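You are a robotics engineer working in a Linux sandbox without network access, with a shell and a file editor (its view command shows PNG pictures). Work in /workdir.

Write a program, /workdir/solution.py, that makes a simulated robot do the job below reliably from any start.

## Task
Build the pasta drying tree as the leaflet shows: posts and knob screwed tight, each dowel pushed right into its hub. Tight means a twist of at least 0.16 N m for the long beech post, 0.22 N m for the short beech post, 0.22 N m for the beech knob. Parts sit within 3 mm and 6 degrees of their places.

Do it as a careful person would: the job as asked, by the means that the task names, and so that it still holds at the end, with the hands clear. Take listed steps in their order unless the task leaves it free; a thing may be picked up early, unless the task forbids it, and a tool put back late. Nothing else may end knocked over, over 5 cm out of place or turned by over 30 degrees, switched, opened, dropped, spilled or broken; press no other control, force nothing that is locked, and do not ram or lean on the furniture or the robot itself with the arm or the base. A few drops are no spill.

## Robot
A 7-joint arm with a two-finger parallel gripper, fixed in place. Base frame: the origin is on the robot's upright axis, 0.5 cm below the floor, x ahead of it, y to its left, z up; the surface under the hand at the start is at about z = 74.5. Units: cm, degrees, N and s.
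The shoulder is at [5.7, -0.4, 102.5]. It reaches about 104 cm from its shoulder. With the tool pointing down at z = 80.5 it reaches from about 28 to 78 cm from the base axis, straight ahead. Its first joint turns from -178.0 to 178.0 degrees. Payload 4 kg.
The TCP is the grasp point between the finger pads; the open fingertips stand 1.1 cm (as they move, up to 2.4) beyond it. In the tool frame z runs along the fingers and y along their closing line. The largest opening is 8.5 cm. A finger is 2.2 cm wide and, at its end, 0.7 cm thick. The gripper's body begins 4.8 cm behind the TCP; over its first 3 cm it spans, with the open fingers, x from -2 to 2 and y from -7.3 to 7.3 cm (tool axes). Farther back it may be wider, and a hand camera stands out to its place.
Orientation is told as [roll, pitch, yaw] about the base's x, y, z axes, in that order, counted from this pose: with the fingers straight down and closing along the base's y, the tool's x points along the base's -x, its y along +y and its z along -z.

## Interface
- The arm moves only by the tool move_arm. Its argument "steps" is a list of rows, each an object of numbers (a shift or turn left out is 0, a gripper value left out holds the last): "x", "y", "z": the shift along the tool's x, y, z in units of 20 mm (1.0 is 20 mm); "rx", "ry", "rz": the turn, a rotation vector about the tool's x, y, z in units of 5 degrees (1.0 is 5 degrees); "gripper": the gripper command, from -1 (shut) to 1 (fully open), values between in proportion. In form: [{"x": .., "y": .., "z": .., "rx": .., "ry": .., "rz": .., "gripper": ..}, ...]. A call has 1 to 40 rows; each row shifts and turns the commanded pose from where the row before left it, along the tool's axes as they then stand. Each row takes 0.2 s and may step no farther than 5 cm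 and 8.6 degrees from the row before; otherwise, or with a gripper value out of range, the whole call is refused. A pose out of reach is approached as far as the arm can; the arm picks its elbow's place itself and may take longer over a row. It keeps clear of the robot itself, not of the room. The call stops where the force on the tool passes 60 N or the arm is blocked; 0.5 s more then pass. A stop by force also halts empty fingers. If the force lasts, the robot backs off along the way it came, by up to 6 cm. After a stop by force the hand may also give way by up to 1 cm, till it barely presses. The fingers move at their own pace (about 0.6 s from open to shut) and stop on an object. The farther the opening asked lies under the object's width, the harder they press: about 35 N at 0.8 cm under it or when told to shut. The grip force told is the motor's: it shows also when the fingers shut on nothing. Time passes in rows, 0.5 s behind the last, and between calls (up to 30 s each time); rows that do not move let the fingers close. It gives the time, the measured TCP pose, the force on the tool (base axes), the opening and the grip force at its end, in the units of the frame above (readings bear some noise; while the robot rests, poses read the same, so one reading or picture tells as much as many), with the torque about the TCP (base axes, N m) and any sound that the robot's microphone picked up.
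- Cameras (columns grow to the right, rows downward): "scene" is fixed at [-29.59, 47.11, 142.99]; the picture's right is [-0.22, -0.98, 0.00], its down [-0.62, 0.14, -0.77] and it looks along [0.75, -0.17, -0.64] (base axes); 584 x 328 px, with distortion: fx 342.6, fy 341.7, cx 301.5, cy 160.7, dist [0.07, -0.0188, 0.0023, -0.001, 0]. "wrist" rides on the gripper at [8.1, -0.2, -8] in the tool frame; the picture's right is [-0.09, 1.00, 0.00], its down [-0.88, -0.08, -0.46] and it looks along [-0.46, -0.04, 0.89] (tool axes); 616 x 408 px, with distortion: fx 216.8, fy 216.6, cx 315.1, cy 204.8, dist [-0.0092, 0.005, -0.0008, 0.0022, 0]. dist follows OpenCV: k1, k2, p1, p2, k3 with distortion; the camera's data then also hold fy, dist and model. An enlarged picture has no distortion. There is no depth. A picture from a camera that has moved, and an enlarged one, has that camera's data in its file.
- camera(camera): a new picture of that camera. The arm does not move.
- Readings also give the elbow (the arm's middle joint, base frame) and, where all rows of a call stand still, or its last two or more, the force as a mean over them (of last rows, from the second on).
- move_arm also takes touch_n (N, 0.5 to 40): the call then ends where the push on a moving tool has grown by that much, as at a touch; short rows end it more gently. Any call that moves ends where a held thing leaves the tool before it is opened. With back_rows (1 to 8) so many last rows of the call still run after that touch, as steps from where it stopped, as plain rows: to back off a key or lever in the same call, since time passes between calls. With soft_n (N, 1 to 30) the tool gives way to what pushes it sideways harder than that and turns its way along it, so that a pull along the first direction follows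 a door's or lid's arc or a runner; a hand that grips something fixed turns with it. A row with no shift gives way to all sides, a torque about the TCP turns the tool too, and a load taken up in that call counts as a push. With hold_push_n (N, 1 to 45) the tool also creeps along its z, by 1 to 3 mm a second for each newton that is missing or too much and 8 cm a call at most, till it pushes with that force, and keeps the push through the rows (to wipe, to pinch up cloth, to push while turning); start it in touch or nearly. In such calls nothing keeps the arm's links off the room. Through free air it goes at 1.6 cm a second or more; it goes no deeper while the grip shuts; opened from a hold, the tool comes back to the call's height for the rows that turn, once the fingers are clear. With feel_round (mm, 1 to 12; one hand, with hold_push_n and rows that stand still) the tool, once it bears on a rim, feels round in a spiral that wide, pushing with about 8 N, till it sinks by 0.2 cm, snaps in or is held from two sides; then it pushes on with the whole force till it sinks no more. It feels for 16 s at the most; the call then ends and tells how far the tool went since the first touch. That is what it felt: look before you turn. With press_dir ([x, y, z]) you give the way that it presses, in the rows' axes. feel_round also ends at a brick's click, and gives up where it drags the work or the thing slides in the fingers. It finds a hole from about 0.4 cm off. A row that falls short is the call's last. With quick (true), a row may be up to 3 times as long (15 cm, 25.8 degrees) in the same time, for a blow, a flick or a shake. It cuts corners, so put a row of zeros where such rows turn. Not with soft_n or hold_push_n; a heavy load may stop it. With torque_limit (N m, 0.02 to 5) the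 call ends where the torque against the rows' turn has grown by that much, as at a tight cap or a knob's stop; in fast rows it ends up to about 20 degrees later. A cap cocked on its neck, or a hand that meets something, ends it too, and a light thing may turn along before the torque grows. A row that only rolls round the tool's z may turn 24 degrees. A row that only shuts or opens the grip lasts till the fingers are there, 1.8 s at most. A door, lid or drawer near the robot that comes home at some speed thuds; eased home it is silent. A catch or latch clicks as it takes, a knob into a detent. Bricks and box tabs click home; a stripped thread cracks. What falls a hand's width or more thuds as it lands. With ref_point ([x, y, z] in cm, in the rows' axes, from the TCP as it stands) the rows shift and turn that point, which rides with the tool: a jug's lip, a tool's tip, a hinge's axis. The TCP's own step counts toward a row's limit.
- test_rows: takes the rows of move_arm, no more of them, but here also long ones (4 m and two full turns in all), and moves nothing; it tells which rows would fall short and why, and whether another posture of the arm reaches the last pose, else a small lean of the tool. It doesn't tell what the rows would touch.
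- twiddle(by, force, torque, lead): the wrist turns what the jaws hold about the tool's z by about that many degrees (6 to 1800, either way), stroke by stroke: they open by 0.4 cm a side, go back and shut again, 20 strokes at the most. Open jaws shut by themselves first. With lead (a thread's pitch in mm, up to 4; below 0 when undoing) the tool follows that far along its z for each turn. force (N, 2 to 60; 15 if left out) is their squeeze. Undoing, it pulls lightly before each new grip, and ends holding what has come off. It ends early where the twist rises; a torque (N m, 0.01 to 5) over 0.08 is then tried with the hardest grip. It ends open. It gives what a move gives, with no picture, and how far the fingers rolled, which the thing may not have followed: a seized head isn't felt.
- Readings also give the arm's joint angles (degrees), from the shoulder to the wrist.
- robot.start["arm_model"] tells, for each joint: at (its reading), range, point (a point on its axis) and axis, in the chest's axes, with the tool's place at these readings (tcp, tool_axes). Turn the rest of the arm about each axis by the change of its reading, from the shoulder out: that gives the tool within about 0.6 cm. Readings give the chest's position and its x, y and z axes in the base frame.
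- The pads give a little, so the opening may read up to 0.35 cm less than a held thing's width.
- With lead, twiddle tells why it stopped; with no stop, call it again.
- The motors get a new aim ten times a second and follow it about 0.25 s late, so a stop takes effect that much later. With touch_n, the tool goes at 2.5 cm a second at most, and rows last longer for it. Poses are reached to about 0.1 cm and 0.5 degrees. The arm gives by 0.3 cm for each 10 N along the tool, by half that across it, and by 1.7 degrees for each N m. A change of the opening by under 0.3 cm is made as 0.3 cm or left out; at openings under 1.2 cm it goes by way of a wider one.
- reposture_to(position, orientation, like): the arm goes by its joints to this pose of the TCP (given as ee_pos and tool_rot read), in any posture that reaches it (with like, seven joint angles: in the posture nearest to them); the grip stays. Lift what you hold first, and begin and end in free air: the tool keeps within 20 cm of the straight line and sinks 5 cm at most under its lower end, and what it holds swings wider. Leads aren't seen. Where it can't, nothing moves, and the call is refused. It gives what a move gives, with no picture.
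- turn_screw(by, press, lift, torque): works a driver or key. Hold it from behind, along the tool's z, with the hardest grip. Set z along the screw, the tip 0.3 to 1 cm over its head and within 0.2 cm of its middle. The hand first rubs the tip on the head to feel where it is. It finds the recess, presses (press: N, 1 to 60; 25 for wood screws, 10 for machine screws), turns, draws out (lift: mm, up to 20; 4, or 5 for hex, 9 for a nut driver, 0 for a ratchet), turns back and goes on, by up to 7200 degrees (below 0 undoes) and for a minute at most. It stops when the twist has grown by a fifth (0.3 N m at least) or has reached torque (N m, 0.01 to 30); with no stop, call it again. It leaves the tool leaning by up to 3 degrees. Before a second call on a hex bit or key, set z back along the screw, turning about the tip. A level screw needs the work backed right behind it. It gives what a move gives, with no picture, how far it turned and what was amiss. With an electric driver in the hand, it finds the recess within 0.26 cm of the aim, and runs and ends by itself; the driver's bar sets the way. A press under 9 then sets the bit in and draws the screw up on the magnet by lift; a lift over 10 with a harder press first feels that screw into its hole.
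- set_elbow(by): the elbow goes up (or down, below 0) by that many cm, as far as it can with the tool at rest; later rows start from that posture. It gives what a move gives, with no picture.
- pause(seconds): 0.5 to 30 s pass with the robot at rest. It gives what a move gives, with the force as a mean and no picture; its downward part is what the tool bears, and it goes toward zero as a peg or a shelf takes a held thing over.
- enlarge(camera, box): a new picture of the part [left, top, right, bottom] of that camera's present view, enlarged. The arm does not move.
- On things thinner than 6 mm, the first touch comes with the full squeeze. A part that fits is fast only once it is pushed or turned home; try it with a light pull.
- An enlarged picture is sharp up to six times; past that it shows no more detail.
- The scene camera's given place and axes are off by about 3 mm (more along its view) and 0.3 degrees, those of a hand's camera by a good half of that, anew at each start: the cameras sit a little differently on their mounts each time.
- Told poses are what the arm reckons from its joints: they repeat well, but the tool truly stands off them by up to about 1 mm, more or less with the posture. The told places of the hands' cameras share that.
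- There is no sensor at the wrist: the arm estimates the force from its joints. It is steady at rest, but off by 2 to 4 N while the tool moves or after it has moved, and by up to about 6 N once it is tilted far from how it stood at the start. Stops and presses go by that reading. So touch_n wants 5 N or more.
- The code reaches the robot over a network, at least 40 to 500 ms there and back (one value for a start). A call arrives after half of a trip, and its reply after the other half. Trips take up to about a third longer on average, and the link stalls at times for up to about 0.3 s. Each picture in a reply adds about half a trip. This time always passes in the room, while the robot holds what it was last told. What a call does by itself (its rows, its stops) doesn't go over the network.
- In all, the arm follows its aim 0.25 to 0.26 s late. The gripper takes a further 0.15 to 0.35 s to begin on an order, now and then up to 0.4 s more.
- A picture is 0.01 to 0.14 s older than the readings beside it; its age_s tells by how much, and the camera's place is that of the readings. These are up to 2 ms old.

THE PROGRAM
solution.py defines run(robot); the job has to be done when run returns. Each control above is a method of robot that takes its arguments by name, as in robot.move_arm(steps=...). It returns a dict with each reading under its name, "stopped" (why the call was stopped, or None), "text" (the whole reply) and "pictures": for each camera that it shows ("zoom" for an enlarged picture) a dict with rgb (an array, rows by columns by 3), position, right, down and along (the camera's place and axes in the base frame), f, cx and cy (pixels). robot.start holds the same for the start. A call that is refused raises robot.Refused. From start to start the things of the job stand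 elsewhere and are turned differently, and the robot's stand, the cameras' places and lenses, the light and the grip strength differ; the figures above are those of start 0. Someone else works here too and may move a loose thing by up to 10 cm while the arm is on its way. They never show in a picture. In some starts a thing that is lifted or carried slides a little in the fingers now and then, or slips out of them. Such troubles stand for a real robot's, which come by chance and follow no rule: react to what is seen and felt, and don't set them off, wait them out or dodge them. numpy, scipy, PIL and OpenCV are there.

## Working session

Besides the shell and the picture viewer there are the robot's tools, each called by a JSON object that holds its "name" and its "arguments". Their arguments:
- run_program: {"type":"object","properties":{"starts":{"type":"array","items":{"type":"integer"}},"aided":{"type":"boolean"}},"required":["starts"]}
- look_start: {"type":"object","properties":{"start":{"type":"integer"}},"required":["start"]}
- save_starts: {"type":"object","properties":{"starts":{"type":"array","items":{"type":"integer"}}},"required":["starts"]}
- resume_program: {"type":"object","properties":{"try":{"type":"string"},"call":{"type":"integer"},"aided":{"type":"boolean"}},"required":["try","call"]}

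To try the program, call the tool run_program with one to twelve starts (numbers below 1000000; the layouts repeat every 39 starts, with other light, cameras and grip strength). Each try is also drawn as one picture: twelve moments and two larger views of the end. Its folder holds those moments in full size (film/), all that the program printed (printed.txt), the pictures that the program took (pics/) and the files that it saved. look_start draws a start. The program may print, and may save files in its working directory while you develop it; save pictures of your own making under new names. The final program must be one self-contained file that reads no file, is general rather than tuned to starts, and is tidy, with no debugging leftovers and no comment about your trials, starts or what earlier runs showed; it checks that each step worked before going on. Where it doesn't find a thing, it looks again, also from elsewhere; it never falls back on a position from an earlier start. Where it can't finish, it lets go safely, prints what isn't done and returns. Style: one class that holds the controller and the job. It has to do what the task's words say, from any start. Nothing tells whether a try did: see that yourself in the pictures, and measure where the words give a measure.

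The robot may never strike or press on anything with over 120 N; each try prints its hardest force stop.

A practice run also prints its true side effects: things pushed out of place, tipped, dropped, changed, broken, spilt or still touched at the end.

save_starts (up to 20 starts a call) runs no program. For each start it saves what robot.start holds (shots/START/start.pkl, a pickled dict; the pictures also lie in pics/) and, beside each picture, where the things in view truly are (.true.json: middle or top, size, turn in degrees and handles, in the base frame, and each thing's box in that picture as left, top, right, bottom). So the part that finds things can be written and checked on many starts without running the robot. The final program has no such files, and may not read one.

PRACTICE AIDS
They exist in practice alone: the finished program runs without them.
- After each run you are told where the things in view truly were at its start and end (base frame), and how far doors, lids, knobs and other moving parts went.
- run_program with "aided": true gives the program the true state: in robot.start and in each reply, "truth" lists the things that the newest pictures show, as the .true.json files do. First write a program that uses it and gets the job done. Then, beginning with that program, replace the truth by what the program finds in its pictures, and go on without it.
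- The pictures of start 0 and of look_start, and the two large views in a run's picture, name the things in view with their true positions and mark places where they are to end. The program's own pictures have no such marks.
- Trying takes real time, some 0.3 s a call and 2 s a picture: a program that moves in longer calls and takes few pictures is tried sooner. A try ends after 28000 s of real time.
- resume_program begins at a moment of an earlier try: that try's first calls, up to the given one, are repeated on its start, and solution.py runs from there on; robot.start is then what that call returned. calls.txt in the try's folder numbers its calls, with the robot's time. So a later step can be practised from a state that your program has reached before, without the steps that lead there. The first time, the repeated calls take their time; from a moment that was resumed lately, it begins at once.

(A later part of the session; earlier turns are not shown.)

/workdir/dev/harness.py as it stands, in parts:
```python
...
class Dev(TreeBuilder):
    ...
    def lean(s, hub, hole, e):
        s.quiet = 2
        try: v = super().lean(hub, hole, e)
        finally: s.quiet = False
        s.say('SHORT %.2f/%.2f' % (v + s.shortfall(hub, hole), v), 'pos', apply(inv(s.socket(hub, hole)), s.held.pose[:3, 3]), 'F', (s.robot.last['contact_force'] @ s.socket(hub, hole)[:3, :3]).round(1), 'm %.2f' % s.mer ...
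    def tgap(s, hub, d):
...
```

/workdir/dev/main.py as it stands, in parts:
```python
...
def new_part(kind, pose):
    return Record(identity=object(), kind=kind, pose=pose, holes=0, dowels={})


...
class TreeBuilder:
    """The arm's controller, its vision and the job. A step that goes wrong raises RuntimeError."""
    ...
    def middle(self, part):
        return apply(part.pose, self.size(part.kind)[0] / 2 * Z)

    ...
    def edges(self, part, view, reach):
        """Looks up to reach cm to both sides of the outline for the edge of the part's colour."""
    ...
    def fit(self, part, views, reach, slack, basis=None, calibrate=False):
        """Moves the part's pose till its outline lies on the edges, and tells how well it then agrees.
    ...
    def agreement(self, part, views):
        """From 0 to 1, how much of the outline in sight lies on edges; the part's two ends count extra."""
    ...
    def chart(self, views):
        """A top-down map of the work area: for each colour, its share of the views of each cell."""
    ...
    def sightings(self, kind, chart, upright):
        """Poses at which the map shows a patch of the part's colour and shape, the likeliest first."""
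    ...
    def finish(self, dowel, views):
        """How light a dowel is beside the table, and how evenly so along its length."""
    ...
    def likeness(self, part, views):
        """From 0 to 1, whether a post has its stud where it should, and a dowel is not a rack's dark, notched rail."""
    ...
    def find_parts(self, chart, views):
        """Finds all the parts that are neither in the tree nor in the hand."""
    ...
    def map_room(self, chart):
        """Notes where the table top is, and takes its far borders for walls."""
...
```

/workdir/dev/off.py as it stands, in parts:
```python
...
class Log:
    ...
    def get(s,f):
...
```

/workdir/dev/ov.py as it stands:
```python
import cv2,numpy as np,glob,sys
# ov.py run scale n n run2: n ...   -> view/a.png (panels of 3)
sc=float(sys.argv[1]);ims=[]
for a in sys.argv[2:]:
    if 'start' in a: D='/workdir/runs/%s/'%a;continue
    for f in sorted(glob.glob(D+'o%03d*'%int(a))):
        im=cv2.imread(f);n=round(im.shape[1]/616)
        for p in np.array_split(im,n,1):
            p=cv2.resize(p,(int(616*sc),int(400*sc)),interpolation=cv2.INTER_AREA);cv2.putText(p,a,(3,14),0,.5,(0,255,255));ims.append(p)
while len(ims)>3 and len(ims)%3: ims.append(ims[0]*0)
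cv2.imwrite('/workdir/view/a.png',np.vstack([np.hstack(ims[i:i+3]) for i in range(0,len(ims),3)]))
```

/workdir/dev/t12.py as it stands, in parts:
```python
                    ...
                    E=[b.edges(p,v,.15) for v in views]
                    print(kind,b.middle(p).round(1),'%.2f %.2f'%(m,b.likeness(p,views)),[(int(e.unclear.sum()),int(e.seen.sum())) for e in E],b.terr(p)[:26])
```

```bash
cd /workdir; cp dev/main.py dev/main_028.py; python dev/sm.py 028_start{14,23,0,4,24,33,3,5} | cut -c1-330; grep -h PROBE runs/028_*/printed.txt | cut -c1-150
```

```text
-- 028_start14
get_bearings@0 ERR [.01 .07 .04] S 1.050/1.047 <16>
longpost@51 g1/.46 {#60 stopped in row 7: the held thing lef} **long post slipped out of fingers.@60 <16> g1/.46 [-.16 -.16 -.1 ] r900 r223! r1!
withdraw@635 **The tree is built.@635 END calls 636 t 1651 real 2146 
gaps 2/-6:9 -9/-3:8 -4/-2:8 -5/-1:7 -6/-10:5 -1/-1:5 5/-1:6 -5/-1:6 4/-1:5 4/-10:6 -6/-1:7
-- 028_start23
get_bearings@0 ERR [-.06 .04 .1 ] S .941/.941 <16>
knob@144 g1/.32 [-. -.09 .16] r210 r0 r0 r0 r0 r0 r0 r0 **knob does not come tight.@177 <11> **knob is not where it was.@192 <10 missing {'long dowel': 1, 'knob': 1}> **knob is not where it was.@201 <11 missing {'knob': 1}> **knob is not where it was.@211 <12> g3/.90 **knob is not where it was.@221 <11 missing {'long dowel': 1}>
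withdraw@230 **Not done: mount knob, push in short dowel 1, push in sho@230 END calls 231 t 784 real 650 
gaps
-- 028_start0
get_bearings@0 ERR [.03 .06 .1 ] S 1.068/1.071 <16>
shortpost@101 g1/.29 **short post is not where it was.@108 <13 missing {'long dowel': 1}> g1/.35 [-.05 .14 -.2 ] r900 r223! r1!
long5@592 **no long dowel is in sight and in reach.@592 <1> g0/.11|131,1|93,7|57,2|14,16|1,26|-1,28 G-3/11
withdraw@635 **The tree is built.@635 END calls 636 t 1761 real 2364 
gaps 7/3:7 -4/8:6 1/6:6 -5/-6:6 -6/1:10 2/9:6 2/5:8 -2/4:8 4/14:7 1/3:6 -3/11:6
-- 028_start4
get_bearings@0 ERR [-.02 -.05 .04] S .950/.947 <16>
longpost@53 noplan g4/.49 g3/.46 [.08 -.12 -.05] r900 r352! r1!
shortpost@125 noplan g2/.34 g3/.45 [.11 -.16 -.16] r900 r352! r1!
withdraw@649 **The tree is built.@649 END calls 650 t 1646 real 2163 
gaps -16/1:6 -4/0:7 -6/-5:8 -6/-3:6 1/5:7 5/6:5 3/-3:5 -1/-2:5 4/-4:5 4/0:5 -3/6:7
-- 028_start24
get_bearings@0 ERR [.03 -. .05] S 1.004/1.012 <16>
shortpost@111 g1/.38 {#119 stopped in row 7: the held thing lef} **short post slipped out of fingers.@119 <14> g1/.70 [-.07 .18 -.11] r900 r95! r1!
withdraw@624 **The tree is built.@624 END calls 625 t 1718 real 2161 
gaps 7/2:6 5/9:6 3/3:6 -2/2:6 3/15:6 2/6:6 9/6:5 3/8:6 8/8:6 2/11:6 -7/6:6
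-- 028_start33
get_bearings@0 **base is not where it was.@13 ERR [-.01 .06 .02] S .974/.976 <16>
longpost@54 g1/.36 {#62 stopped in row 6: the held thing lef} **long post slipped out of fingers.@62 <14 missing {'short dowel': 2}> g1/.36 [.02 -.07 -.14] r900 r182! r2!
short3@339 **no short dowel is in sight and in reach.@339 <7 missing {'short dowel': 1}> g0/.09|124,3|93,2|61,2|29,2|0,10|-1,21 G-7/3
short4@381 **no short dowel is in sight and in reach.@381 <7> noplan noplan **short dowel is out of hand's reach.@388 <7> noplan noplan **short dowel is out of hand's reach.@395 <7> g0/.09|116,3|82,1|42,6|1,2|-9,15|-9,25 G-9/0
withdraw@652 **The tree is built.@652 END calls 653 t 1778 real 2186 
gaps -5/9:6 12/9:5 0/1:7 -7/3:6 -9/0:6 -1/-4:6 10/4:5 6/-1:6 -6/7:6 6/3:6 2/15:6
-- 028_start3
get_bearings@0 ERR [.05 -.05 .03] S 1.032/1.035 <16>
short3@307 g0/.27|112,0|60,1|5,1|-2,4|-3,13|-4,23 G16/4 g0/.02|12,2|9,19 G14/1
withdraw@611 **The tree is built.@611 END calls 612 t 1602 real 2020 
gaps -4/9:6 -3/3:7 1/-1:5 14/1:8 -3/7:7 -1/11:5 3/1:5 7/7:5 -1/7:5 8/4:6 -1/3:6
-- 028_start5
get_bearings@0 ERR [-.04 .02 .01] S .957/.959 <15 missing {'long dowel': 1}> <13 missing {'long dowel': 3}> <16>
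greenhub@88 g0/.12 **green hub is not where it was.@94 <14 missing {'long dowel': 1}> g0/.11 [.07 -.05 .13]
long0@408 g0/.29|169,68|165,50|158,42|156,42 **long dowel did not enter its hole.@439 <5>|98,3|60,16|18,8|9,26|4,32 G13/-5
long2@509 g0/.35|91,-4|49,1|1,-2|1,24 G22/-2 g0/.12|-12,-3|-9,35 G15/3
long4@599 g0/.25|106,3|68,19|6,-2|4,13|4,29 G27/5 g0/.02|-6,5|-7,39 G22/6
withdraw@692 **The tree is built.@692 END calls 694 t 1779 real 2385 
gaps -5/11:7 -6/-5:5 0/-2:6 -5/7:6 -5/0:6 13/-5:9 9/6:5 15/3:6 3/5:5 22/6:7 0/5:5
   #78 t275 PROBE long post 0.02 0.32 0.29 0.16 0.27 0.35 0.38 0.49
   #148 t548 PROBE short post -0.10 0.13 0.36
   #203 t886 PROBE knob 0.02 0.63
   #103 t351 PROBE long post -0.09 0.28 0.50
   #160 t578 PROBE short post -0.10 0.21 0.52
   #217 t850 PROBE knob 0.04 0.30 0.46 0.54
   #63 t263 PROBE long post -0.02 0.33 0.46
   #120 t491 PROBE short post 0.01 0.32 0.43 0.49
   #87 t308 PROBE long post -0.13 0.26 0.50
   #162 t577 PROBE short post -0.14 0.11 0.24 0.47
   #220 t868 PROBE knob -0.10 0.16 0.44
   #75 t268 PROBE long post 0.00 0.33 0.33 0.53
   #132 t492 PROBE short post 0.02 0.21 0.48
   #190 t832 PROBE knob -0.02 0.54
   #104 t341 PROBE long post -0.01 0.39 0.46
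   #162 t564 PROBE short post -0.03 0.35 0.51
   #222 t897 PROBE knob 0.02 0.26 0.47 0.47 0.54
   #101 t327 PROBE long post -0.09 0.18 0.29 0.40
   #185 t582 PROBE short post -0.06 0.24 0.36 0.28 0.23 0.30 0.25 0.39 0.33 0.35 0.35 0.36 0.33 0.30 0.28 0.35
   #243 t924 PROBE knob 0.00 0.29 0.51
   #84 t296 PROBE long post -0.12 0.17 0.39
   #163 t546 PROBE short post -0.07 0.17 0.33 0.32 0.26 0.26 0.22 0.31 0.35 0.44
   #221 t835 PROBE knob -0.01 0.35 0.51
```

```bash
cd /workdir && sed -n '/== stack_knob/,/#192/p' runs/028_start23/printed.txt | cut -c1-330; ls runs/028_start23/o1[5-9]*
```

```text
== stack_knob call 144 t 544 real 471
   #144 t544 plan knob [ 27.6 -16.4  76.9] ('cost 0.32', 1, [-7, 49, 0, 113, 29, 60, -167])
   #146 t553 fit knob 0.96 d [0.02 0.   0.09] [ 0.  0. -0.] 
   #150 t560 fit knob 0.87 d [ 0.02  0.04 -0.01] [ 0.  0. -0.] 
   #152 t565 took knob 3.88 3.93 43.0
   #154 t572 fit red hub 0.97 d [-0.01  0.02  0.  ] [0. 0. 0.] ERR [-0.14  0.14  0.13] tilt 0/0.0
   #156 t576 fit knob 0.85 d [ 0.03 -0.03 -0.01] [0.1 0.1 0. ] 
   #156 t576 fit knob 0.86 d [ 0.02 -0.    0.03] [0.  0.7 0. ] 
   #158 t580 trim off [-0.03  0.07  0.08] [-0.3  0.  -0.2]
   #159 t582 move_arm [ 46.48 -16.81 105.64] F [1. 0. 1.] q [  5  -4  11 126  56  30 -78] ["stopped in row 8: the force on the tool changed by as much as was asked; the commanded pose now lies on the row's line, as far along as the tool got"]
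   #159 t582 SET knob [-0.   -0.09  0.16] F [1.3, 0.1, 0.6]
   #164 t590 fit knob 0.80 d [-0.56 -0.51  0.03] [0. 0. 0.] 
   #166 t592 fit knob 0.79 d [ 0.01 -0.03  0.02] [0. 0. 0.] 
   #170 t625 twiddle [ 46.73 -17.66 104.89] F [-1.  0.  1.] q [  1  20  35  84 -12  79 -19] ['heard: thud, thud', 'fingers rolled: 210.0', 'strokes: 2', 'stopped: the grip shut on nothing']
   #171 t627 twiddle [ 46.73 -17.66 104.89] F [-1.  0.  0.] q [  1  20  35  84 -12  79 -19] ['fingers rolled: 0.0', 'strokes: 0', 'stopped: the jaws are shut, and hold nothing']
   #172 t630 twiddle [ 46.72 -17.66 104.89] F [-1.  0.  0.] q [  1  20  35  84 -12  79 -19] ['fingers rolled: 0.0', 'strokes: 0', 'stopped: the jaws are shut, and hold nothing']
   #173 t632 twiddle [ 46.73 -17.66 104.89] F [-1.  0.  1.] q [  1  20  35  84 -12  79 -19] ['fingers rolled: 0.0', 'strokes: 0', 'stopped: the jaws are shut, and hold nothing']
   #174 t634 twiddle [ 46.73 -17.66 104.89] F [-1.  0.  0.] q [  1  20  35  84 -12  79 -19] ['fingers rolled: 0.0', 'strokes: 0', 'stopped: the jaws are shut, and hold nothing']
   #175 t637 twiddle [ 46.73 -17.66 104.89] F [-1.  0.  1.] q [  1  20  35  84 -12  79 -19] ['fingers rolled: 0.0', 'strokes: 0', 'stopped: the jaws are shut, and hold nothing']
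   #176 t639 twiddle [ 46.73 -17.66 104.89] F [-1.  0.  0.] q [  1  20  35  84 -12  79 -19] ['fingers rolled: 0.0', 'strokes: 0', 'stopped: the jaws are shut, and hold nothing']
   #177 t641 twiddle [ 46.72 -17.66 104.89] F [-1.  1.  0.] q [  1  20  35  84 -12  79 -19] ['fingers rolled: 0.0', 'strokes: 0', 'stopped: the jaws are shut, and hold nothing']
Trouble: the knob does not come tight.
   #190 t662 fit base 0.87 d [0.06 0.07 0.  ] [0. 0. 0.] ERR [0.04 0.07 0.1 ] tilt 0/0.0 S 0.941/0.941
   #190 t662 survey 11 missing {}
   #192 t670 fit knob 0.03 d [-0.26  0.91  0.01] [0. 0. 0.] 
runs/028_start23/o150_knob.jpg
runs/028_start23/o154_redhub.jpg
runs/028_start23/o156_knob.jpg
runs/028_start23/o164_knob.jpg
runs/028_start23/o166_knob.jpg
runs/028_start23/o190_base.jpg
runs/028_start23/o190_survey.jpg
runs/028_start23/o192_knob.jpg
runs/028_start23/o199_base.jpg
runs/028_start23/o199_survey.jpg
```

```bash
cd /workdir && python dev/ov.py 0.7 028_start23 154 156 164 166
```

```text
(no output)
```

View /workdir/view/a.png

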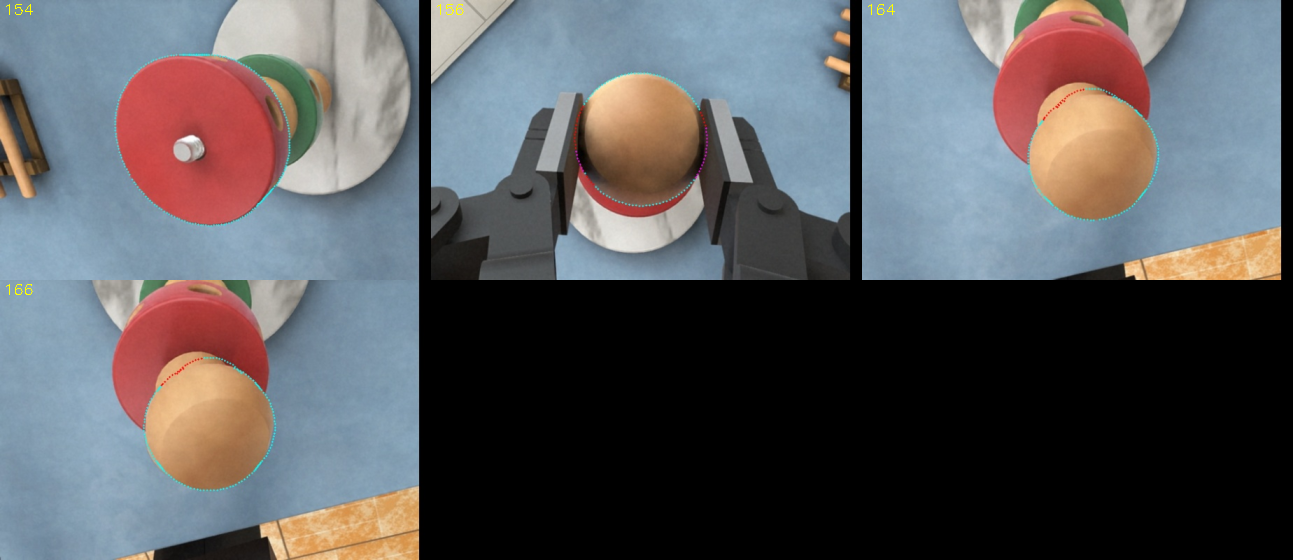

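```bash
cd /workdir/dev && cat > t13.py <<'E'
# for true dowels: best candidate's merit parts
from off import *
for a in sys.argv[1:]:
    run,*ns=a.split(':'); L=Log(run)
    for f in L.fits:
        if f['kind']!='survey' or (ns and str(f['n']) not in ns): continue
        b,_,views,f=L.get(f); ch=b.chart(views); b.map_room(ch)
        found=TreeBuilder.find_parts(b,ch,views)
        T={}
        for g in sorted(L.fits,key=lambda g:abs(g['n']-f['n'])):
            if abs(g['n']-f['n'])>60: break
            for t in g['truth']:
                if 'dowel' in t['name'] and t['centre'][2]<b.table+4 and all(norm(np.subtract(t['centre'],c))>1 for c in T): T[tuple(t['centre'])]=t
        for c,t in T.items():
            if any(norm(b.middle(p)-c)<.7 for p in found): continue
            o=[]
            for pose in b.sightings(t['name'],ch,False):
                p=new_part(t['name'],pose)
                if norm(b.middle(p)-c)>2.5: continue
                m=TreeBuilder.fit(b,p,views,.9,[.5,.5,.05,0,0,5]); l,e=b.finish(p,views)
                o.append('m%.2f lik%.2f l%.2f e%.2f in%.0f d%.1f %s'%(m,b.likeness(p,views),l/b.dowel_lightness,e,b.ground.inland[norm(b.ground.cells-b.middle(p),axis=1).argmin()],norm(b.middle(p)-c),['%.2f/%.2f'%(e.merged.mean(),e.seen.mean()) for e in [b.edges(p,v,.15) for v in views]]))
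            print(run,f['n'],t['name'],c,*o)
        for p in found:
            if 'dowel' in p.kind and all(norm(b.middle(p)-c)>.7 for c in T): print(run,f['n'],'EXTRA',p.kind,b.middle(p).round(1),'%.2f %.2f'%(b.agreement(p,views),b.likeness(p,views)))
E
(python t13.py 028_start5 028_start0 > /tmp/a.txt & python t13.py 028_start33 028_start23:199:228 > /tmp/b.txt; wait); cut -c1-230 /tmp/a.txt /tmp/b.txt
```

```text
028_start5 28 short dowel (51.6, 25.4, 75.9) m0.78 lik1.00 l1.28 e0.97 in25 d0.2 ['0.42/1.00', '0.36/0.73', '0.06/0.31']
028_start5 28 long dowel (36.2, -38.7, 75.9)
028_start5 28 long dowel (35.5, -41.7, 75.9) m0.63 lik0.97 l1.35 e0.90 in17 d0.6 ['0.00/0.00', '0.24/0.93', '0.08/0.68']
028_start5 28 EXTRA short dowel [ 37.7 -42.2  76. ] 0.90 0.98
028_start5 28 EXTRA long dowel [ 33.6 -48.3  74.7] 0.73 0.80
028_start5 34 long dowel (37.5, -32.7, 75.9)
028_start5 34 long dowel (36.8, -35.7, 75.9)
028_start5 34 long dowel (36.2, -38.7, 75.9)
028_start5 34 long dowel (35.5, -41.7, 75.9)
028_start5 34 EXTRA long dowel [ 33.3 -48.5  74.7] 0.81 0.85
028_start5 102 long dowel (36.2, -38.7, 75.9)
028_start5 450 long dowel (37.5, -32.7, 75.9) m0.49 lik0.65 l0.72 e0.81 in11 d1.6 ['0.03/0.64', '0.07/0.97', '0.07/1.00'] m0.52 lik0.54 l0.74 e0.79 in11 d1.8 ['0.03/0.66', '0.07/0.95', '0.08/1.00'] m0.62 lik0.78 l0.81 e0.84 in8 d2
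028_start0 116 long dowel (62.0, 13.7, 76.5) m0.64 lik0.88 l0.95 e0.86 in19 d2.0 ['0.47/1.00', '0.30/1.00', '0.25/0.93']
028_start0 116 long dowel (61.2, 11.7, 76.6) m0.64 lik0.88 l0.95 e0.86 in19 d1.6 ['0.47/1.00', '0.30/1.00', '0.25/0.93']
028_start0 116 long dowel (64.3, 10.3, 76.6) m0.66 lik1.00 l0.93 e0.95 in21 d1.3 ['0.33/1.00', '0.26/1.00', '0.27/0.79'] m0.64 lik0.88 l0.95 e0.86 in19 d2.2 ['0.47/1.00', '0.30/1.00', '0.25/0.93']
028_start0 116 long dowel (67.4, 8.8, 76.6) m0.66 lik1.00 l0.93 e0.95 in21 d2.3 ['0.33/1.00', '0.26/1.00', '0.27/0.79'] m0.75 lik0.93 l1.55 e0.88 in22 d1.3 ['0.27/1.00', '0.28/1.00', '0.26/0.85']
028_start0 116 long dowel (70.5, 7.3, 76.6) m0.87 lik1.00 l1.23 e0.94 in23 d1.4 ['0.22/1.00', '0.19/1.00', '0.20/0.95'] m0.61 lik0.76 l0.83 e0.90 in23 d2.3 ['0.22/1.00', '0.29/1.00', '0.23/0.98'] m0.75 lik0.93 l1.55 e0.88 in22 d2.
028_start0 116 long dowel (73.6, 5.9, 76.6) m0.87 lik1.00 l1.23 e0.94 in23 d2.1 ['0.22/1.00', '0.19/1.00', '0.20/0.95'] m0.87 lik0.93 l1.06 e0.88 in24 d1.5 ['0.21/1.00', '0.19/1.00', '0.13/0.54']
028_start0 116 long dowel (76.7, 4.4, 76.6) m0.93 lik0.96 l0.98 e0.90 in26 d1.6 ['0.12/1.00', '0.09/1.00', '0.00/0.06'] m0.67 lik0.76 l0.83 e0.90 in25 d2.7 ['0.11/1.00', '0.17/1.00', '0.08/0.38'] m0.87 lik0.93 l1.06 e0.88 in24 d2.
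028_start0 599 long dowel (77.4, 2.7, 76.6) m0.30 lik0.44 l0.58 e0.73 in28 d2.5 ['0.06/1.00', '0.06/1.00', '0.00/0.04'] m0.43 lik0.30 l0.52 e0.69 in27 d3.2 ['0.07/1.00', '0.11/1.00', '0.03/0.14'] m0.33 lik0.46 l0.57 e0.75 in23 d2.
028_start33 43 short dowel (40.6, 38.2, 75.0) m0.62 lik0.89 l0.96 e0.86 in13 d0.9 ['0.00/0.04', '0.08/0.76', '0.12/0.99']
028_start33 43 short dowel (42.2, 35.5, 75.0) m0.56 lik0.98 l0.96 e0.91 in14 d1.2 ['0.00/0.00', '0.16/0.80', '0.17/0.85']
028_start33 71 short dowel (40.6, 38.2, 75.0) m0.59 lik0.84 l0.84 e0.86 in13 d1.3 ['0.09/0.94', '0.10/0.79', '0.00/0.00']
028_start33 71 short dowel (42.2, 35.5, 75.0) m0.55 lik0.94 l0.84 e0.92 in14 d1.2 ['0.12/0.76', '0.16/0.83', '0.00/0.00']
028_start33 346 short dowel (40.6, 38.1, 75.0) m0.57 lik0.92 l0.82 e0.94 in13 d1.3 ['0.00/0.04', '0.11/0.71', '0.10/0.99']
028_start33 346 short dowel (42.3, 35.5, 75.0) m0.52 lik0.91 l0.82 e0.92 in14 d1.5 ['0.00/0.00', '0.17/0.77', '0.16/0.88']
028_start33 346 short dowel (43.9, 32.8, 75.0)
028_start33 346 EXTRA short dowel [ 73.6 -76.5  75. ] 0.58 1.00
028_start33 388 short dowel (40.5, 38.2, 75.0) m0.62 lik0.86 l0.83 e0.88 in13 d1.1 ['0.00/0.06', '0.11/0.89', '0.08/0.96']
028_start33 388 short dowel (42.3, 35.5, 75.0)
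028_start33 388 EXTRA short dowel [ 77.6 -76.5  75. ] 0.69 1.00
028_start33 395 short dowel (40.5, 38.2, 75.0)
028_start33 395 short dowel (42.3, 35.5, 75.0)
028_start33 395 EXTRA short dowel [ 69.8 -77.3  75. ] 0.62 1.00
028_start33 402 short dowel (42.3, 35.5, 75.0)
028_start23 199 long dowel (36.7, -44.1, 76.7) m0.37 lik0.36 l0.61 e0.41 in12 d2.1 ['0.00/0.00', '0.26/0.70', '0.22/0.80']
028_start23 228 long dowel (36.7, -44.1, 76.7) m0.38 lik0.32 l0.54 e0.43 in12 d1.7 ['0.22/0.76', '0.31/0.76', '0.00/0.00']
```

```bash
cd /workdir && python - <<'E'
import cv2,numpy as np
ims=[cv2.imread(f) for f in ('runs/028_start5/o028_survey.jpg','runs/028_start5/o034_survey.jpg','runs/028_start33/o043_survey.jpg','runs/028_start33/o388_survey.jpg')]
cv2.imwrite('view/a.png',np.vstack(ims))
E
```

```text
(no output)
```

View /workdir/view/a.png

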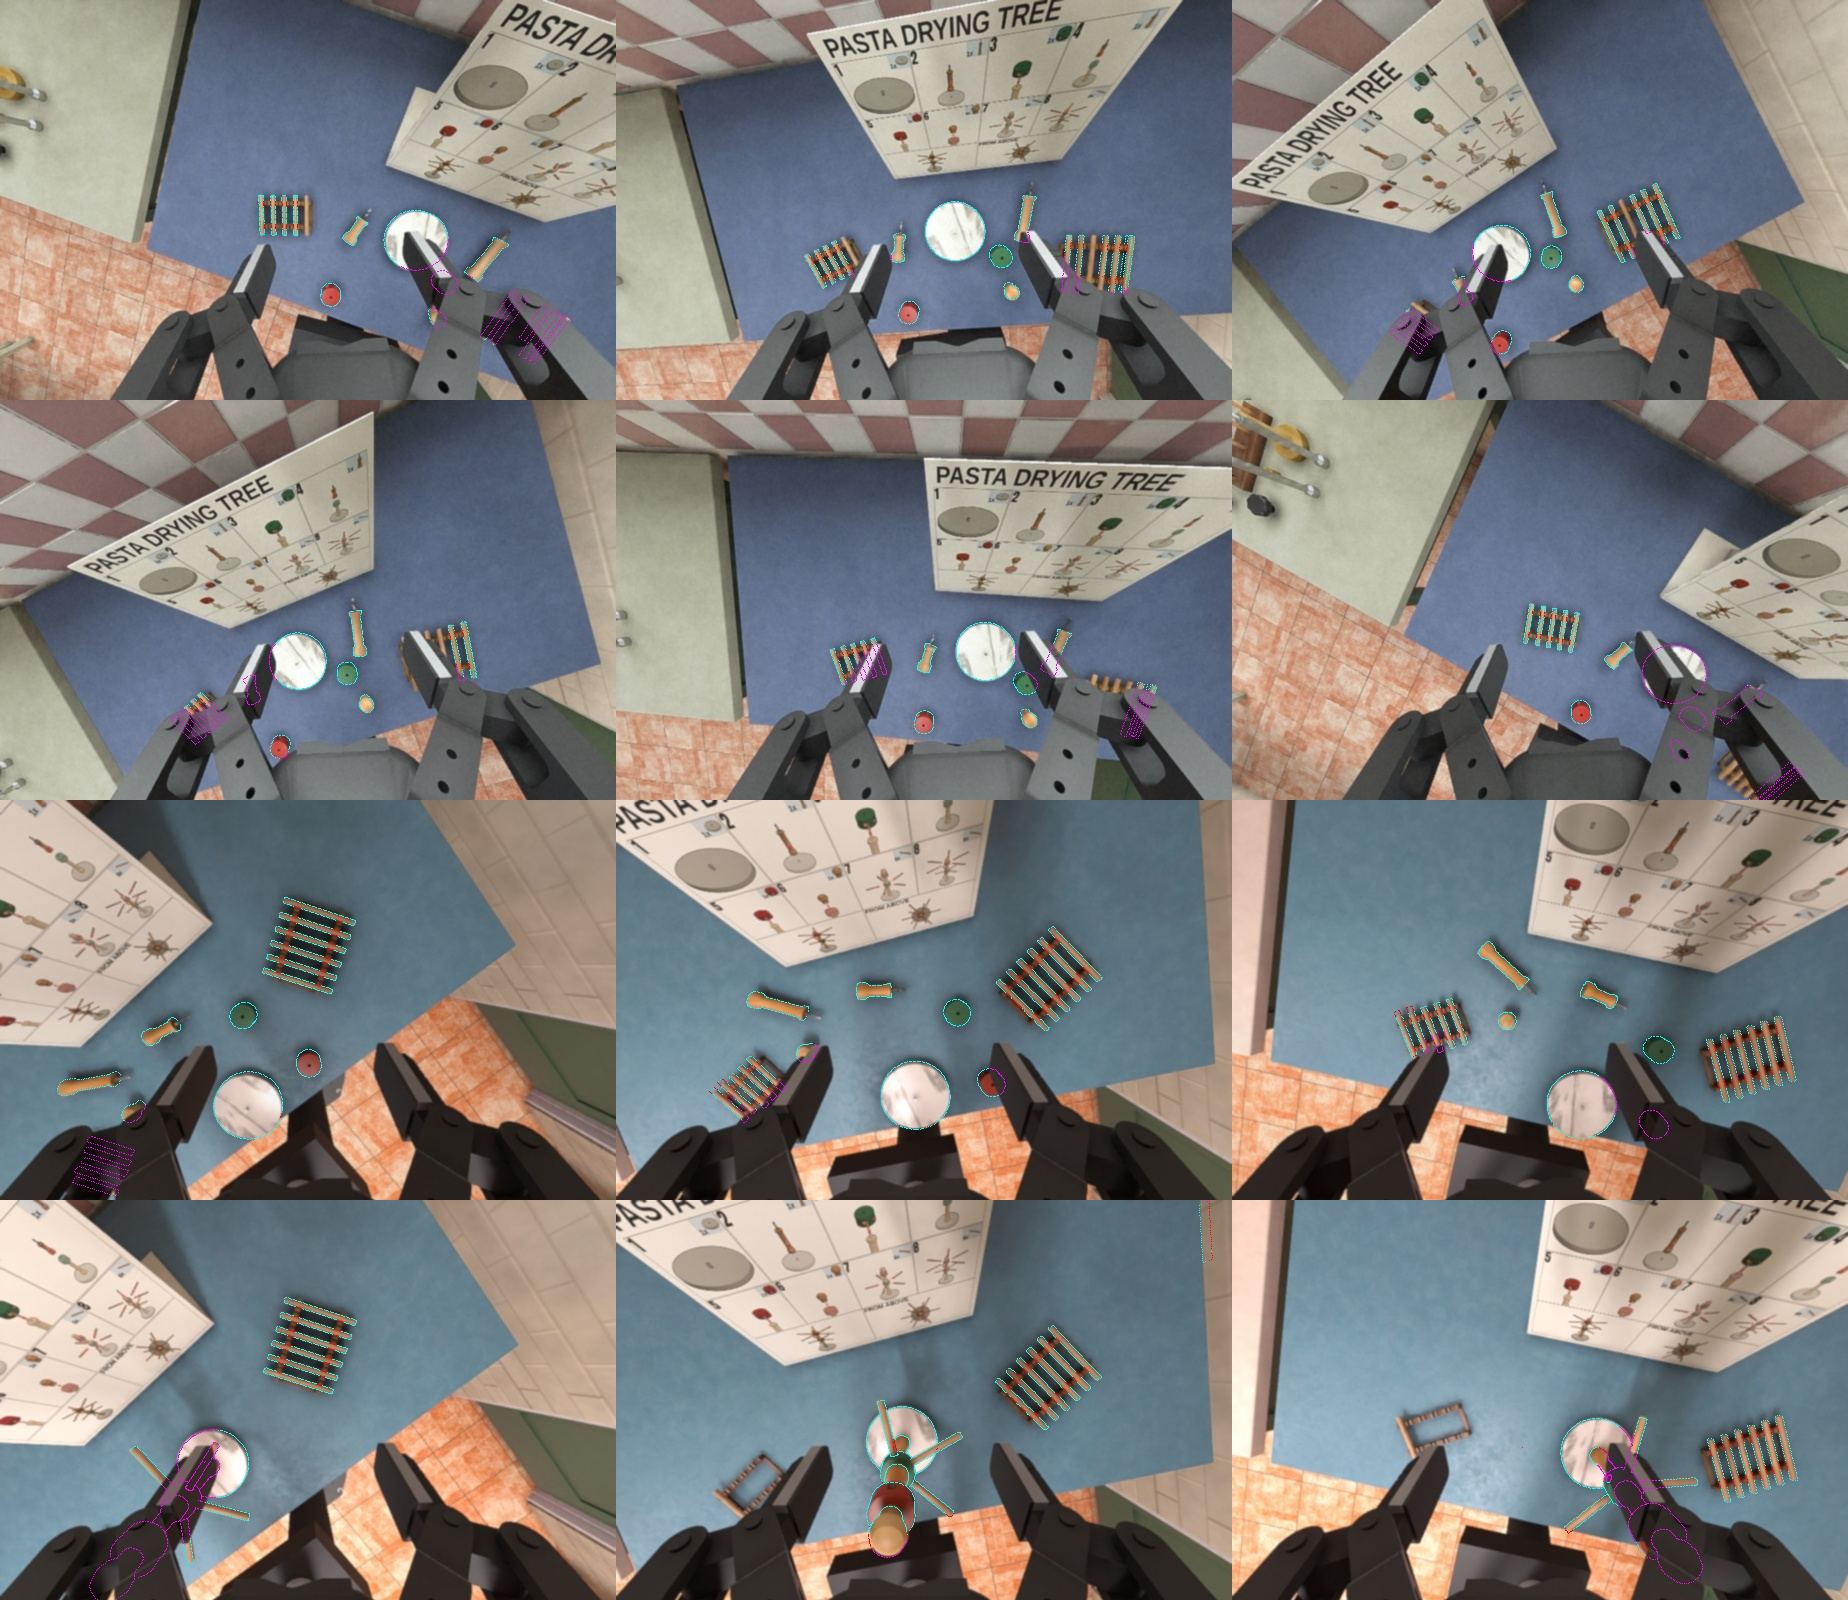

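```bash
cd /workdir && sed -n '/== add_branch_longdowel_redhub_0/,/Trouble/p' runs/028_start5/printed.txt | cut -c1-200; grep -B2 "GAP 0.2" runs/028_start5/printed.txt | cut -c1-160
```

```text
== add_branch_longdowel_redhub_0 call 408 t 1209 real 1375
   #415 t1230 fit red hub 0.84 d [-0.34  0.08 -0.04] [0. 0. 0.] ERR [ 0.02 -0.    0.05] tilt 0/0.0
   #415 t1230 fit red hub 0.85 d [-0.   -0.   -0.01] [0.  0.  0.5] ERR [ 0.01 -0.    0.05] tilt 0/0.0 yaw -0.1
   #415 t1230 plan long dowel [ 37.3 -32.5  76. ] ('cost 0.29', 0, [-39, 41, 0, 107, 21, 35, 8])
   #417 t1238 fit long dowel 0.77 d [ 0.13 -0.13 -0.01] [-0.  -0.1  0.1] ERR [-0.06  0.05  0.1 ] tilt 90/89.9
   #417 t1238 fit long dowel 0.52 d [-0.12 -0.29  0.05] [0.  0.1 0.1] ERR [-0.31 -0.11 -1.06] tilt 90/90.1
   #417 t1238 fit long dowel 0.56 d [-0.51 -0.24  0.05] [0.  0.2 0.1] ERR [ 0.49 -0.06  0.13] tilt 90/90.2
   #417 t1238 fit long dowel 0.50 d [ 0.15  0.13 -0.01] [-0.  -0.   0.1] ERR [-1.25  0.31  0.11] tilt 90/90.0
   #417 t1238 fit long dowel 0.39 d [-0.06 -0.32  0.  ] [-0.   0.   0.2] ERR [-0.26  1.08  0.11] tilt 90/90.0
   #417 t1238 fit long dowel 0.77 d [ 0.13  1.07 -0.01] [-0.  -0.   0.1] ERR [-0.06  0.05  0.1 ] tilt 90/90.0
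   #421 t1246 fit long dowel 0.77 d [ 0.01  0.03 -0.  ] [-0. -0. -0.] ERR [-0.05  0.08  0.1 ] tilt 90/89.9
   #421 t1246 fit long dowel 0.72 d [-0.01 -0.02  0.01] [0. 0. 0.] ERR [-0.07  0.03 -0.19] tilt 90/89.9
   #421 t1246 fit long dowel 0.75 d [-0.04 -0.02  0.01] [ 0.  0. -0.] ERR [0.2  0.03 0.11] tilt 90/90.0
   #421 t1246 fit long dowel 0.58 d [ 0.05  0.08 -0.01] [-0. -0. -0.] ERR [-0.32  0.13  0.1 ] tilt 90/89.9
   #421 t1246 fit long dowel 0.76 d [-0.   -0.27 -0.  ] [-0. -0.  0.] ERR [-0.07  0.09  0.1 ] tilt 90/89.9
   #421 t1246 fit long dowel 0.77 d [ 0.02  0.32 -0.  ] [-0. -0. -0.] ERR [-0.04  0.07  0.1 ] tilt 90/89.9
   #423 t1250 took long dowel 1.13 1.15 36.5
   #426 t1259 fit long dowel 0.81 d [ 0.08 -0.02 -0.52] [ 0.  -1.8  0.1] ERR [0.05 0.32 0.17] tilt 90/90.7
   #426 t1259 fit long dowel 0.81 d [ 0.01 -0.02 -0.  ] [ 0.  -0.2  0.1] ERR [0.05 0.3  0.15] tilt 90/90.8
   #428 t1262 fit red hub 0.83 d [ 0.04  0.07 -0.02] [ 0.  0. -0.] ERR [0.05 0.07 0.02] tilt 0/0.0 yaw -0.1
   #433 t1271 SHORT 1.69/0.68 pos [ 0.09 -0.05  1.01] F [ 0.2 -0.1  1.8] m 0.87 true 1.78
   #435 t1276 SHORT 1.65/0.50 pos [ 0.05 -0.04  1.16] F [ 2.1 -0.3  3.1] m 0.85 true 1.68
   #437 t1280 SHORT 1.58/0.42 pos [0.19 0.04 1.16] F [2.9 0.1 3.6] m 0.84 true 1.69
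   #439 t1284 SHORT 1.56/0.42 pos [0.19 0.02 1.14] F [ 3.2 -0.4  3.7] m 0.83 true 1.68
Trouble: the long dowel did not enter its hole.
   #541 t1503 fit red hub 0.87 d [-0.02 -0.    0.01] [ 0.   0.  -0.1] ERR [-0.01  0.01  0.05] tilt 0/0.0 yaw -0.6
   #542 t1503 fit long dowel 0.87 d [-0.   -0.    0.22] [-0.2  0.  -0. ] ERR [-0.18 -0.17  0.35] tilt 88/90.0
   #542 t1503 GAP 0.22 true -0.02
--
   #634 t1669 fit red hub 0.89 d [-0.05 -0.07  0.01] [ 0.  0. -0.] ERR [-0.01 -0.01  0.06] tilt 0/0.0 yaw 0.5
   #635 t1669 fit long dowel 0.79 d [-0.   -0.    0.27] [ 0.4 -0.   0. ] ERR [ 0.08 -0.22  0.36] tilt 88/90.0
   #635 t1669 GAP 0.27 true 0.05
--
   #655 t1702 fit red hub 0.89 d [0.07 0.12 0.01] [0. 0. 0.] ERR [-0.06 -0.02  0.07] tilt 0/0.0 yaw -0.5
   #656 t1702 fit long dowel 0.86 d [-0.    0.    0.22] [-0.9 -0.   0. ] ERR [ 0.04 -0.15  0.37] tilt 88/90.0
   #656 t1702 GAP 0.22 true 0.06
```

```bash
cd /workdir && python dev/ov.py 0.75 028_start5 426 428 433 635; grep -h "took .* dowel" -A2 runs/028_start*/printed.txt | grep "fit .* dowel" | awk 'NR%2==1' | sed 's/.*fit \(.\).* dowel/\1/; s/0\././g; s/  */ /g' | cut -c1-75 | paste - - | head -60
```

```text
s .89 d [-.02 .03 . ] [-. .1 -.2] ERR [.06 .09 .12] tilt 90/89.9	s .89 d [-.06 .03 -.04] [-. .1 -.1] ERR [ .01 -.06 .03] tilt 89/9.2
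s .87 d [-.03 .03 -.04] [-. . -.2] ERR [-.01 .04 .05] tilt 90/89.7	s .90 d [-. .03 -.02] [-. -. -.2] ERR [-.02 .03 .08] tilt 89/9.3
s .91 d [-.04 .02 -.05] [-. . -.1] ERR [.06 .02 .08] tilt 90/9.0	l .89 d [-.02 -. -.02] [ . -.1 -. ] ERR [ .03 -.05 .04] tilt 90/9.4
l .79 d [-.01 .02 -.02] [-. -.1 -.1] ERR [. .08 .06] tilt 90/9.3	l .93 d [-.01 .02 -.03] [-. -.1 -.1] ERR [-.01 .04 .09] tilt 90/9.3
l .96 d [-.03 .02 . ] [-. -.1 -.1] ERR [-.03 -.01 .08] tilt 90/9.2	l .84 d [ .14 .02 -.09] [-. -.3 -.2] ERR [ .14 -.04 .14] tilt 89/9.7
l .88 d [.05 .01 .11] [-. 1.3 -.1] ERR [ .03 -.01 .07] tilt 92/88.5	s .86 d [-.01 .01 -.09] [-. -.2 .1] ERR [.03 .01 .13] tilt 90/89.9
s .92 d [-.05 .05 -.13] [-.1 -.6 -.1] ERR [.02 .04 .11] tilt 90/9.3	s .97 d [-.04 .02 -.09] [-. -.4 .1] ERR [.04 .06 .08] tilt 89/9.5
s .96 d [-.01 .02 -.1 ] [-. -.4 .1] ERR [-.02 .01 .17] tilt 90/9.6	s .94 d [ .01 .02 -.05] [-. -. .1] ERR [-.03 -.01 .14] tilt 90/89.7
l .87 d [-.01 .02 -.06] [-. -.3 . ] ERR [-.04 .04 .11] tilt 90/9.0	l .88 d [-.01 .03 -.06] [-. -.3 -.1] ERR [-.03 -.01 .08] tilt 90/9.3
l .82 d [-.02 .02 -.13] [-. -.4 .1] ERR [-.04 .13 .14] tilt 90/9.0	l .90 d [-.05 .03 -.2 ] [-. -1. -.1] ERR [ .03 -.06 .02] tilt 90/9.9
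l .91 d [-.02 .04 -.11] [-. -.6 -.1] ERR [ .03 -.01 .11] tilt 90/9.6	l .84 d [-.01 .02 -.1 ] [-. -.5 -.1] ERR [-.05 -.02 .05] tilt 90/9.4
s .93 d [ . -.03 -.04] [ .1 -.3 -.1] ERR [-.02 . .02] tilt 89/9.4	s .95 d [-.04 -.03 -.09] [ . -.3 -.1] ERR [-.08 .08 .04] tilt 90/9.0
s .94 d [-.05 -.03 -.03] [ . -.1 -.1] ERR [-.04 .01 .02] tilt 90/89.9	s .91 d [-.04 -.03 -.04] [ . -.2 -.1] ERR [ .04 -.08 -. ] tilt 90/9.1
s .89 d [ .15 -.04 .6 ] [ . 3.3 -.1] ERR [.01 .03 .14] tilt 93/86.8	l .92 d [-.05 -.04 .04] [ .1 -.1 -.1] ERR [-.06 .02 .11] tilt 89/9.0
l .91 d [ .02 -.04 -.04] [ .1 -.1 .1] ERR [-.09 -.03 .02] tilt 90/9.0	l .84 d [-.05 -.04 .01] [ . . -.1] ERR [-.02 .02 .04] tilt 90/9.0
l .83 d [ .04 -.04 -.05] [ . -.1 .2] ERR [-.03 -.02 .06] tilt 90/9.0	l .97 d [ .02 -.04 -.01] [ .1 -.1 -.1] ERR [ .01 -.03 .01] tilt 90/9.1
l .96 d [-.01 -.04 .01] [ .1 .1 -.1] ERR [.03 .04 .1 ] tilt 90/9.0	s .94 d [-.04 -.01 -.01] [ . -. -.1] ERR [ .03 -.01 .06] tilt 90/9.1
s .94 d [ .01 -.03 -.03] [ . -.1 -. ] ERR [ .12 -.04 .02] tilt 90/9.3	s .91 d [-.01 -.03 -.05] [ .1 -.1 . ] ERR [ .04 -.09 .03] tilt 90/9.3
s .92 d [-.02 -.03 -.06] [ . -.2 -. ] ERR [-.01 -.09 .11] tilt 90/9.3	s .94 d [-.01 -.01 -.03] [ . . -.1] ERR [ .04 -.04 .06] tilt 90/89.9
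l .96 d [-.02 -.04 -.03] [ .1 -.1 . ] ERR [ .02 -.08 .14] tilt 90/9.1	l .91 d [ .01 -.03 -.05] [ . -.1 -. ] ERR [ .05 -.01 .07] tilt 90/9.3
l .97 d [ .04 -.02 -.01] [ . . -.] ERR [ . -.01 .13] tilt 90/9.0	l .96 d [ .01 -.03 -.03] [ . -.1 -. ] ERR [ .05 -.07 .09] tilt 90/9.1
l .90 d [ .03 -.03 -.04] [ . -.1 -. ] ERR [-.01 -.07 .14] tilt 89/9.6	l .94 d [ .02 -.02 -.01] [ . .1 -.1] ERR [-.02 -.06 .06] tilt 90/9.0
s .93 d [-.04 .03 -.07] [-.1 -.3 -.1] ERR [-.07 -.07 .02] tilt 90/9.1	s .92 d [-.04 .02 -.07] [-. -.1 -.1] ERR [ .11 -.06 .06] tilt 89/9.3
s .93 d [.02 .03 .23] [-.1 1.3 -.1] ERR [.03 .06 .03] tilt 91/88.9	s .94 d [.04 .03 .31] [-.1 1.6 -.1] ERR [-.02 .06 .02] tilt 91/88.3
s .93 d [-.03 .03 -.05] [-. -.2 -.1] ERR [-.03 -.11 .05] tilt 90/9.2	l .93 d [-.03 .02 -.05] [-. -.2 -.1] ERR [.01 .05 .01] tilt 90/9.2
l .91 d [-.02 .03 -.09] [-. -.4 -.1] ERR [.03 .04 .04] tilt 90/9.1	l .91 d [-.05 .03 -.05] [-. -.2 -.1] ERR [-.01 .03 .11] tilt 90/9.3
l .95 d [-.04 .03 -.05] [-. -.2 -.1] ERR [-.04 -.02 .04] tilt 90/89.9	l .89 d [-.04 .03 -.02] [-. -.1 -.1] ERR [-.04 .04 .04] tilt 90/9.3
l .95 d [-.04 .03 -.02] [-. -.1 -.1] ERR [ .03 -.02 .07] tilt 90/89.8	s .92 d [-.04 -. -.06] [ . -.3 -. ] ERR [-.08 -.02 .07] tilt 90/9.1
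s .86 d [.07 . .43] [-. 2.4 -. ] ERR [-. .03 .1 ] tilt 92/87.8	s .87 d [ .03 -.02 -.01] [ . -.3 .1] ERR [ .09 -.06 .03] tilt 90/9.0
s .89 d [-.05 .01 -.03] [-. -.1 -.1] ERR [-.02 -.05 .13] tilt 90/89.9	s .90 d [-.05 -.01 -.22] [ . -.8 -.1] ERR [-.08 .08 .06] tilt 89/91.0
l .90 d [ .02 . -.01] [ . . -.1] ERR [-.01 -.01 .09] tilt 90/9.4	l .86 d [ .04 -. -.07] [ . -.2 -. ] ERR [.05 .03 .07] tilt 90/9.3
l .91 d [ .04 -.01 -.05] [ . -.1 -. ] ERR [ .07 -.06 .04] tilt 90/9.2	l .95 d [-.02 -.01 -.04] [ . -.3 . ] ERR [-. -.02 .05] tilt 90/9.4
l .94 d [ .02 -. .01] [. .1 . ] ERR [ .05 -. .14] tilt 90/89.9	l .86 d [ .01 -. -.21] [ . -.9 . ] ERR [-.04 .04 .47] tilt 86/91.1
s .84 d [.06 . .04] [-. .1 -. ] ERR [.04 .03 .05] tilt 90/9.1	s .94 d [.04 .01 .04] [-. .1 -.1] ERR [-.02 -.03 .13] tilt 90/9.2
s .91 d [.06 . .04] [-. .1 -. ] ERR [ .03 -. .03] tilt 90/89.8	s .82 d [.11 . .31] [-. 1.7 -.1] ERR [-.03 .01 .1 ] tilt 91/88.6
s .85 d [ .03 .01 -.03] [-. -.2 -.1] ERR [-.01 -.08 .06] tilt 90/9.3	l .81 d [ .08 -.02 -.52] [ . -1.8 .1] ERR [.05 .32 .17] tilt 90/9.7
l .90 d [ .07 .01 -.02] [-. -.1 -. ] ERR [-. .05 .08] tilt 90/9.2	l .90 d [.08 . .05] [ . .2 -. ] ERR [-.06 -.02 .08] tilt 90/9.2
l .96 d [.08 .01 .01] [-. .1 -.1] ERR [-.01 .06 .1 ] tilt 90/9.1	l .95 d [ .08 -.01 -.01] [ . . -.] ERR [ .03 -.01 .07] tilt 90/89.8
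l .96 d [.1 . .01] [ . .1 -.1] ERR [-.04 .02 .05] tilt 90/89.9	
```

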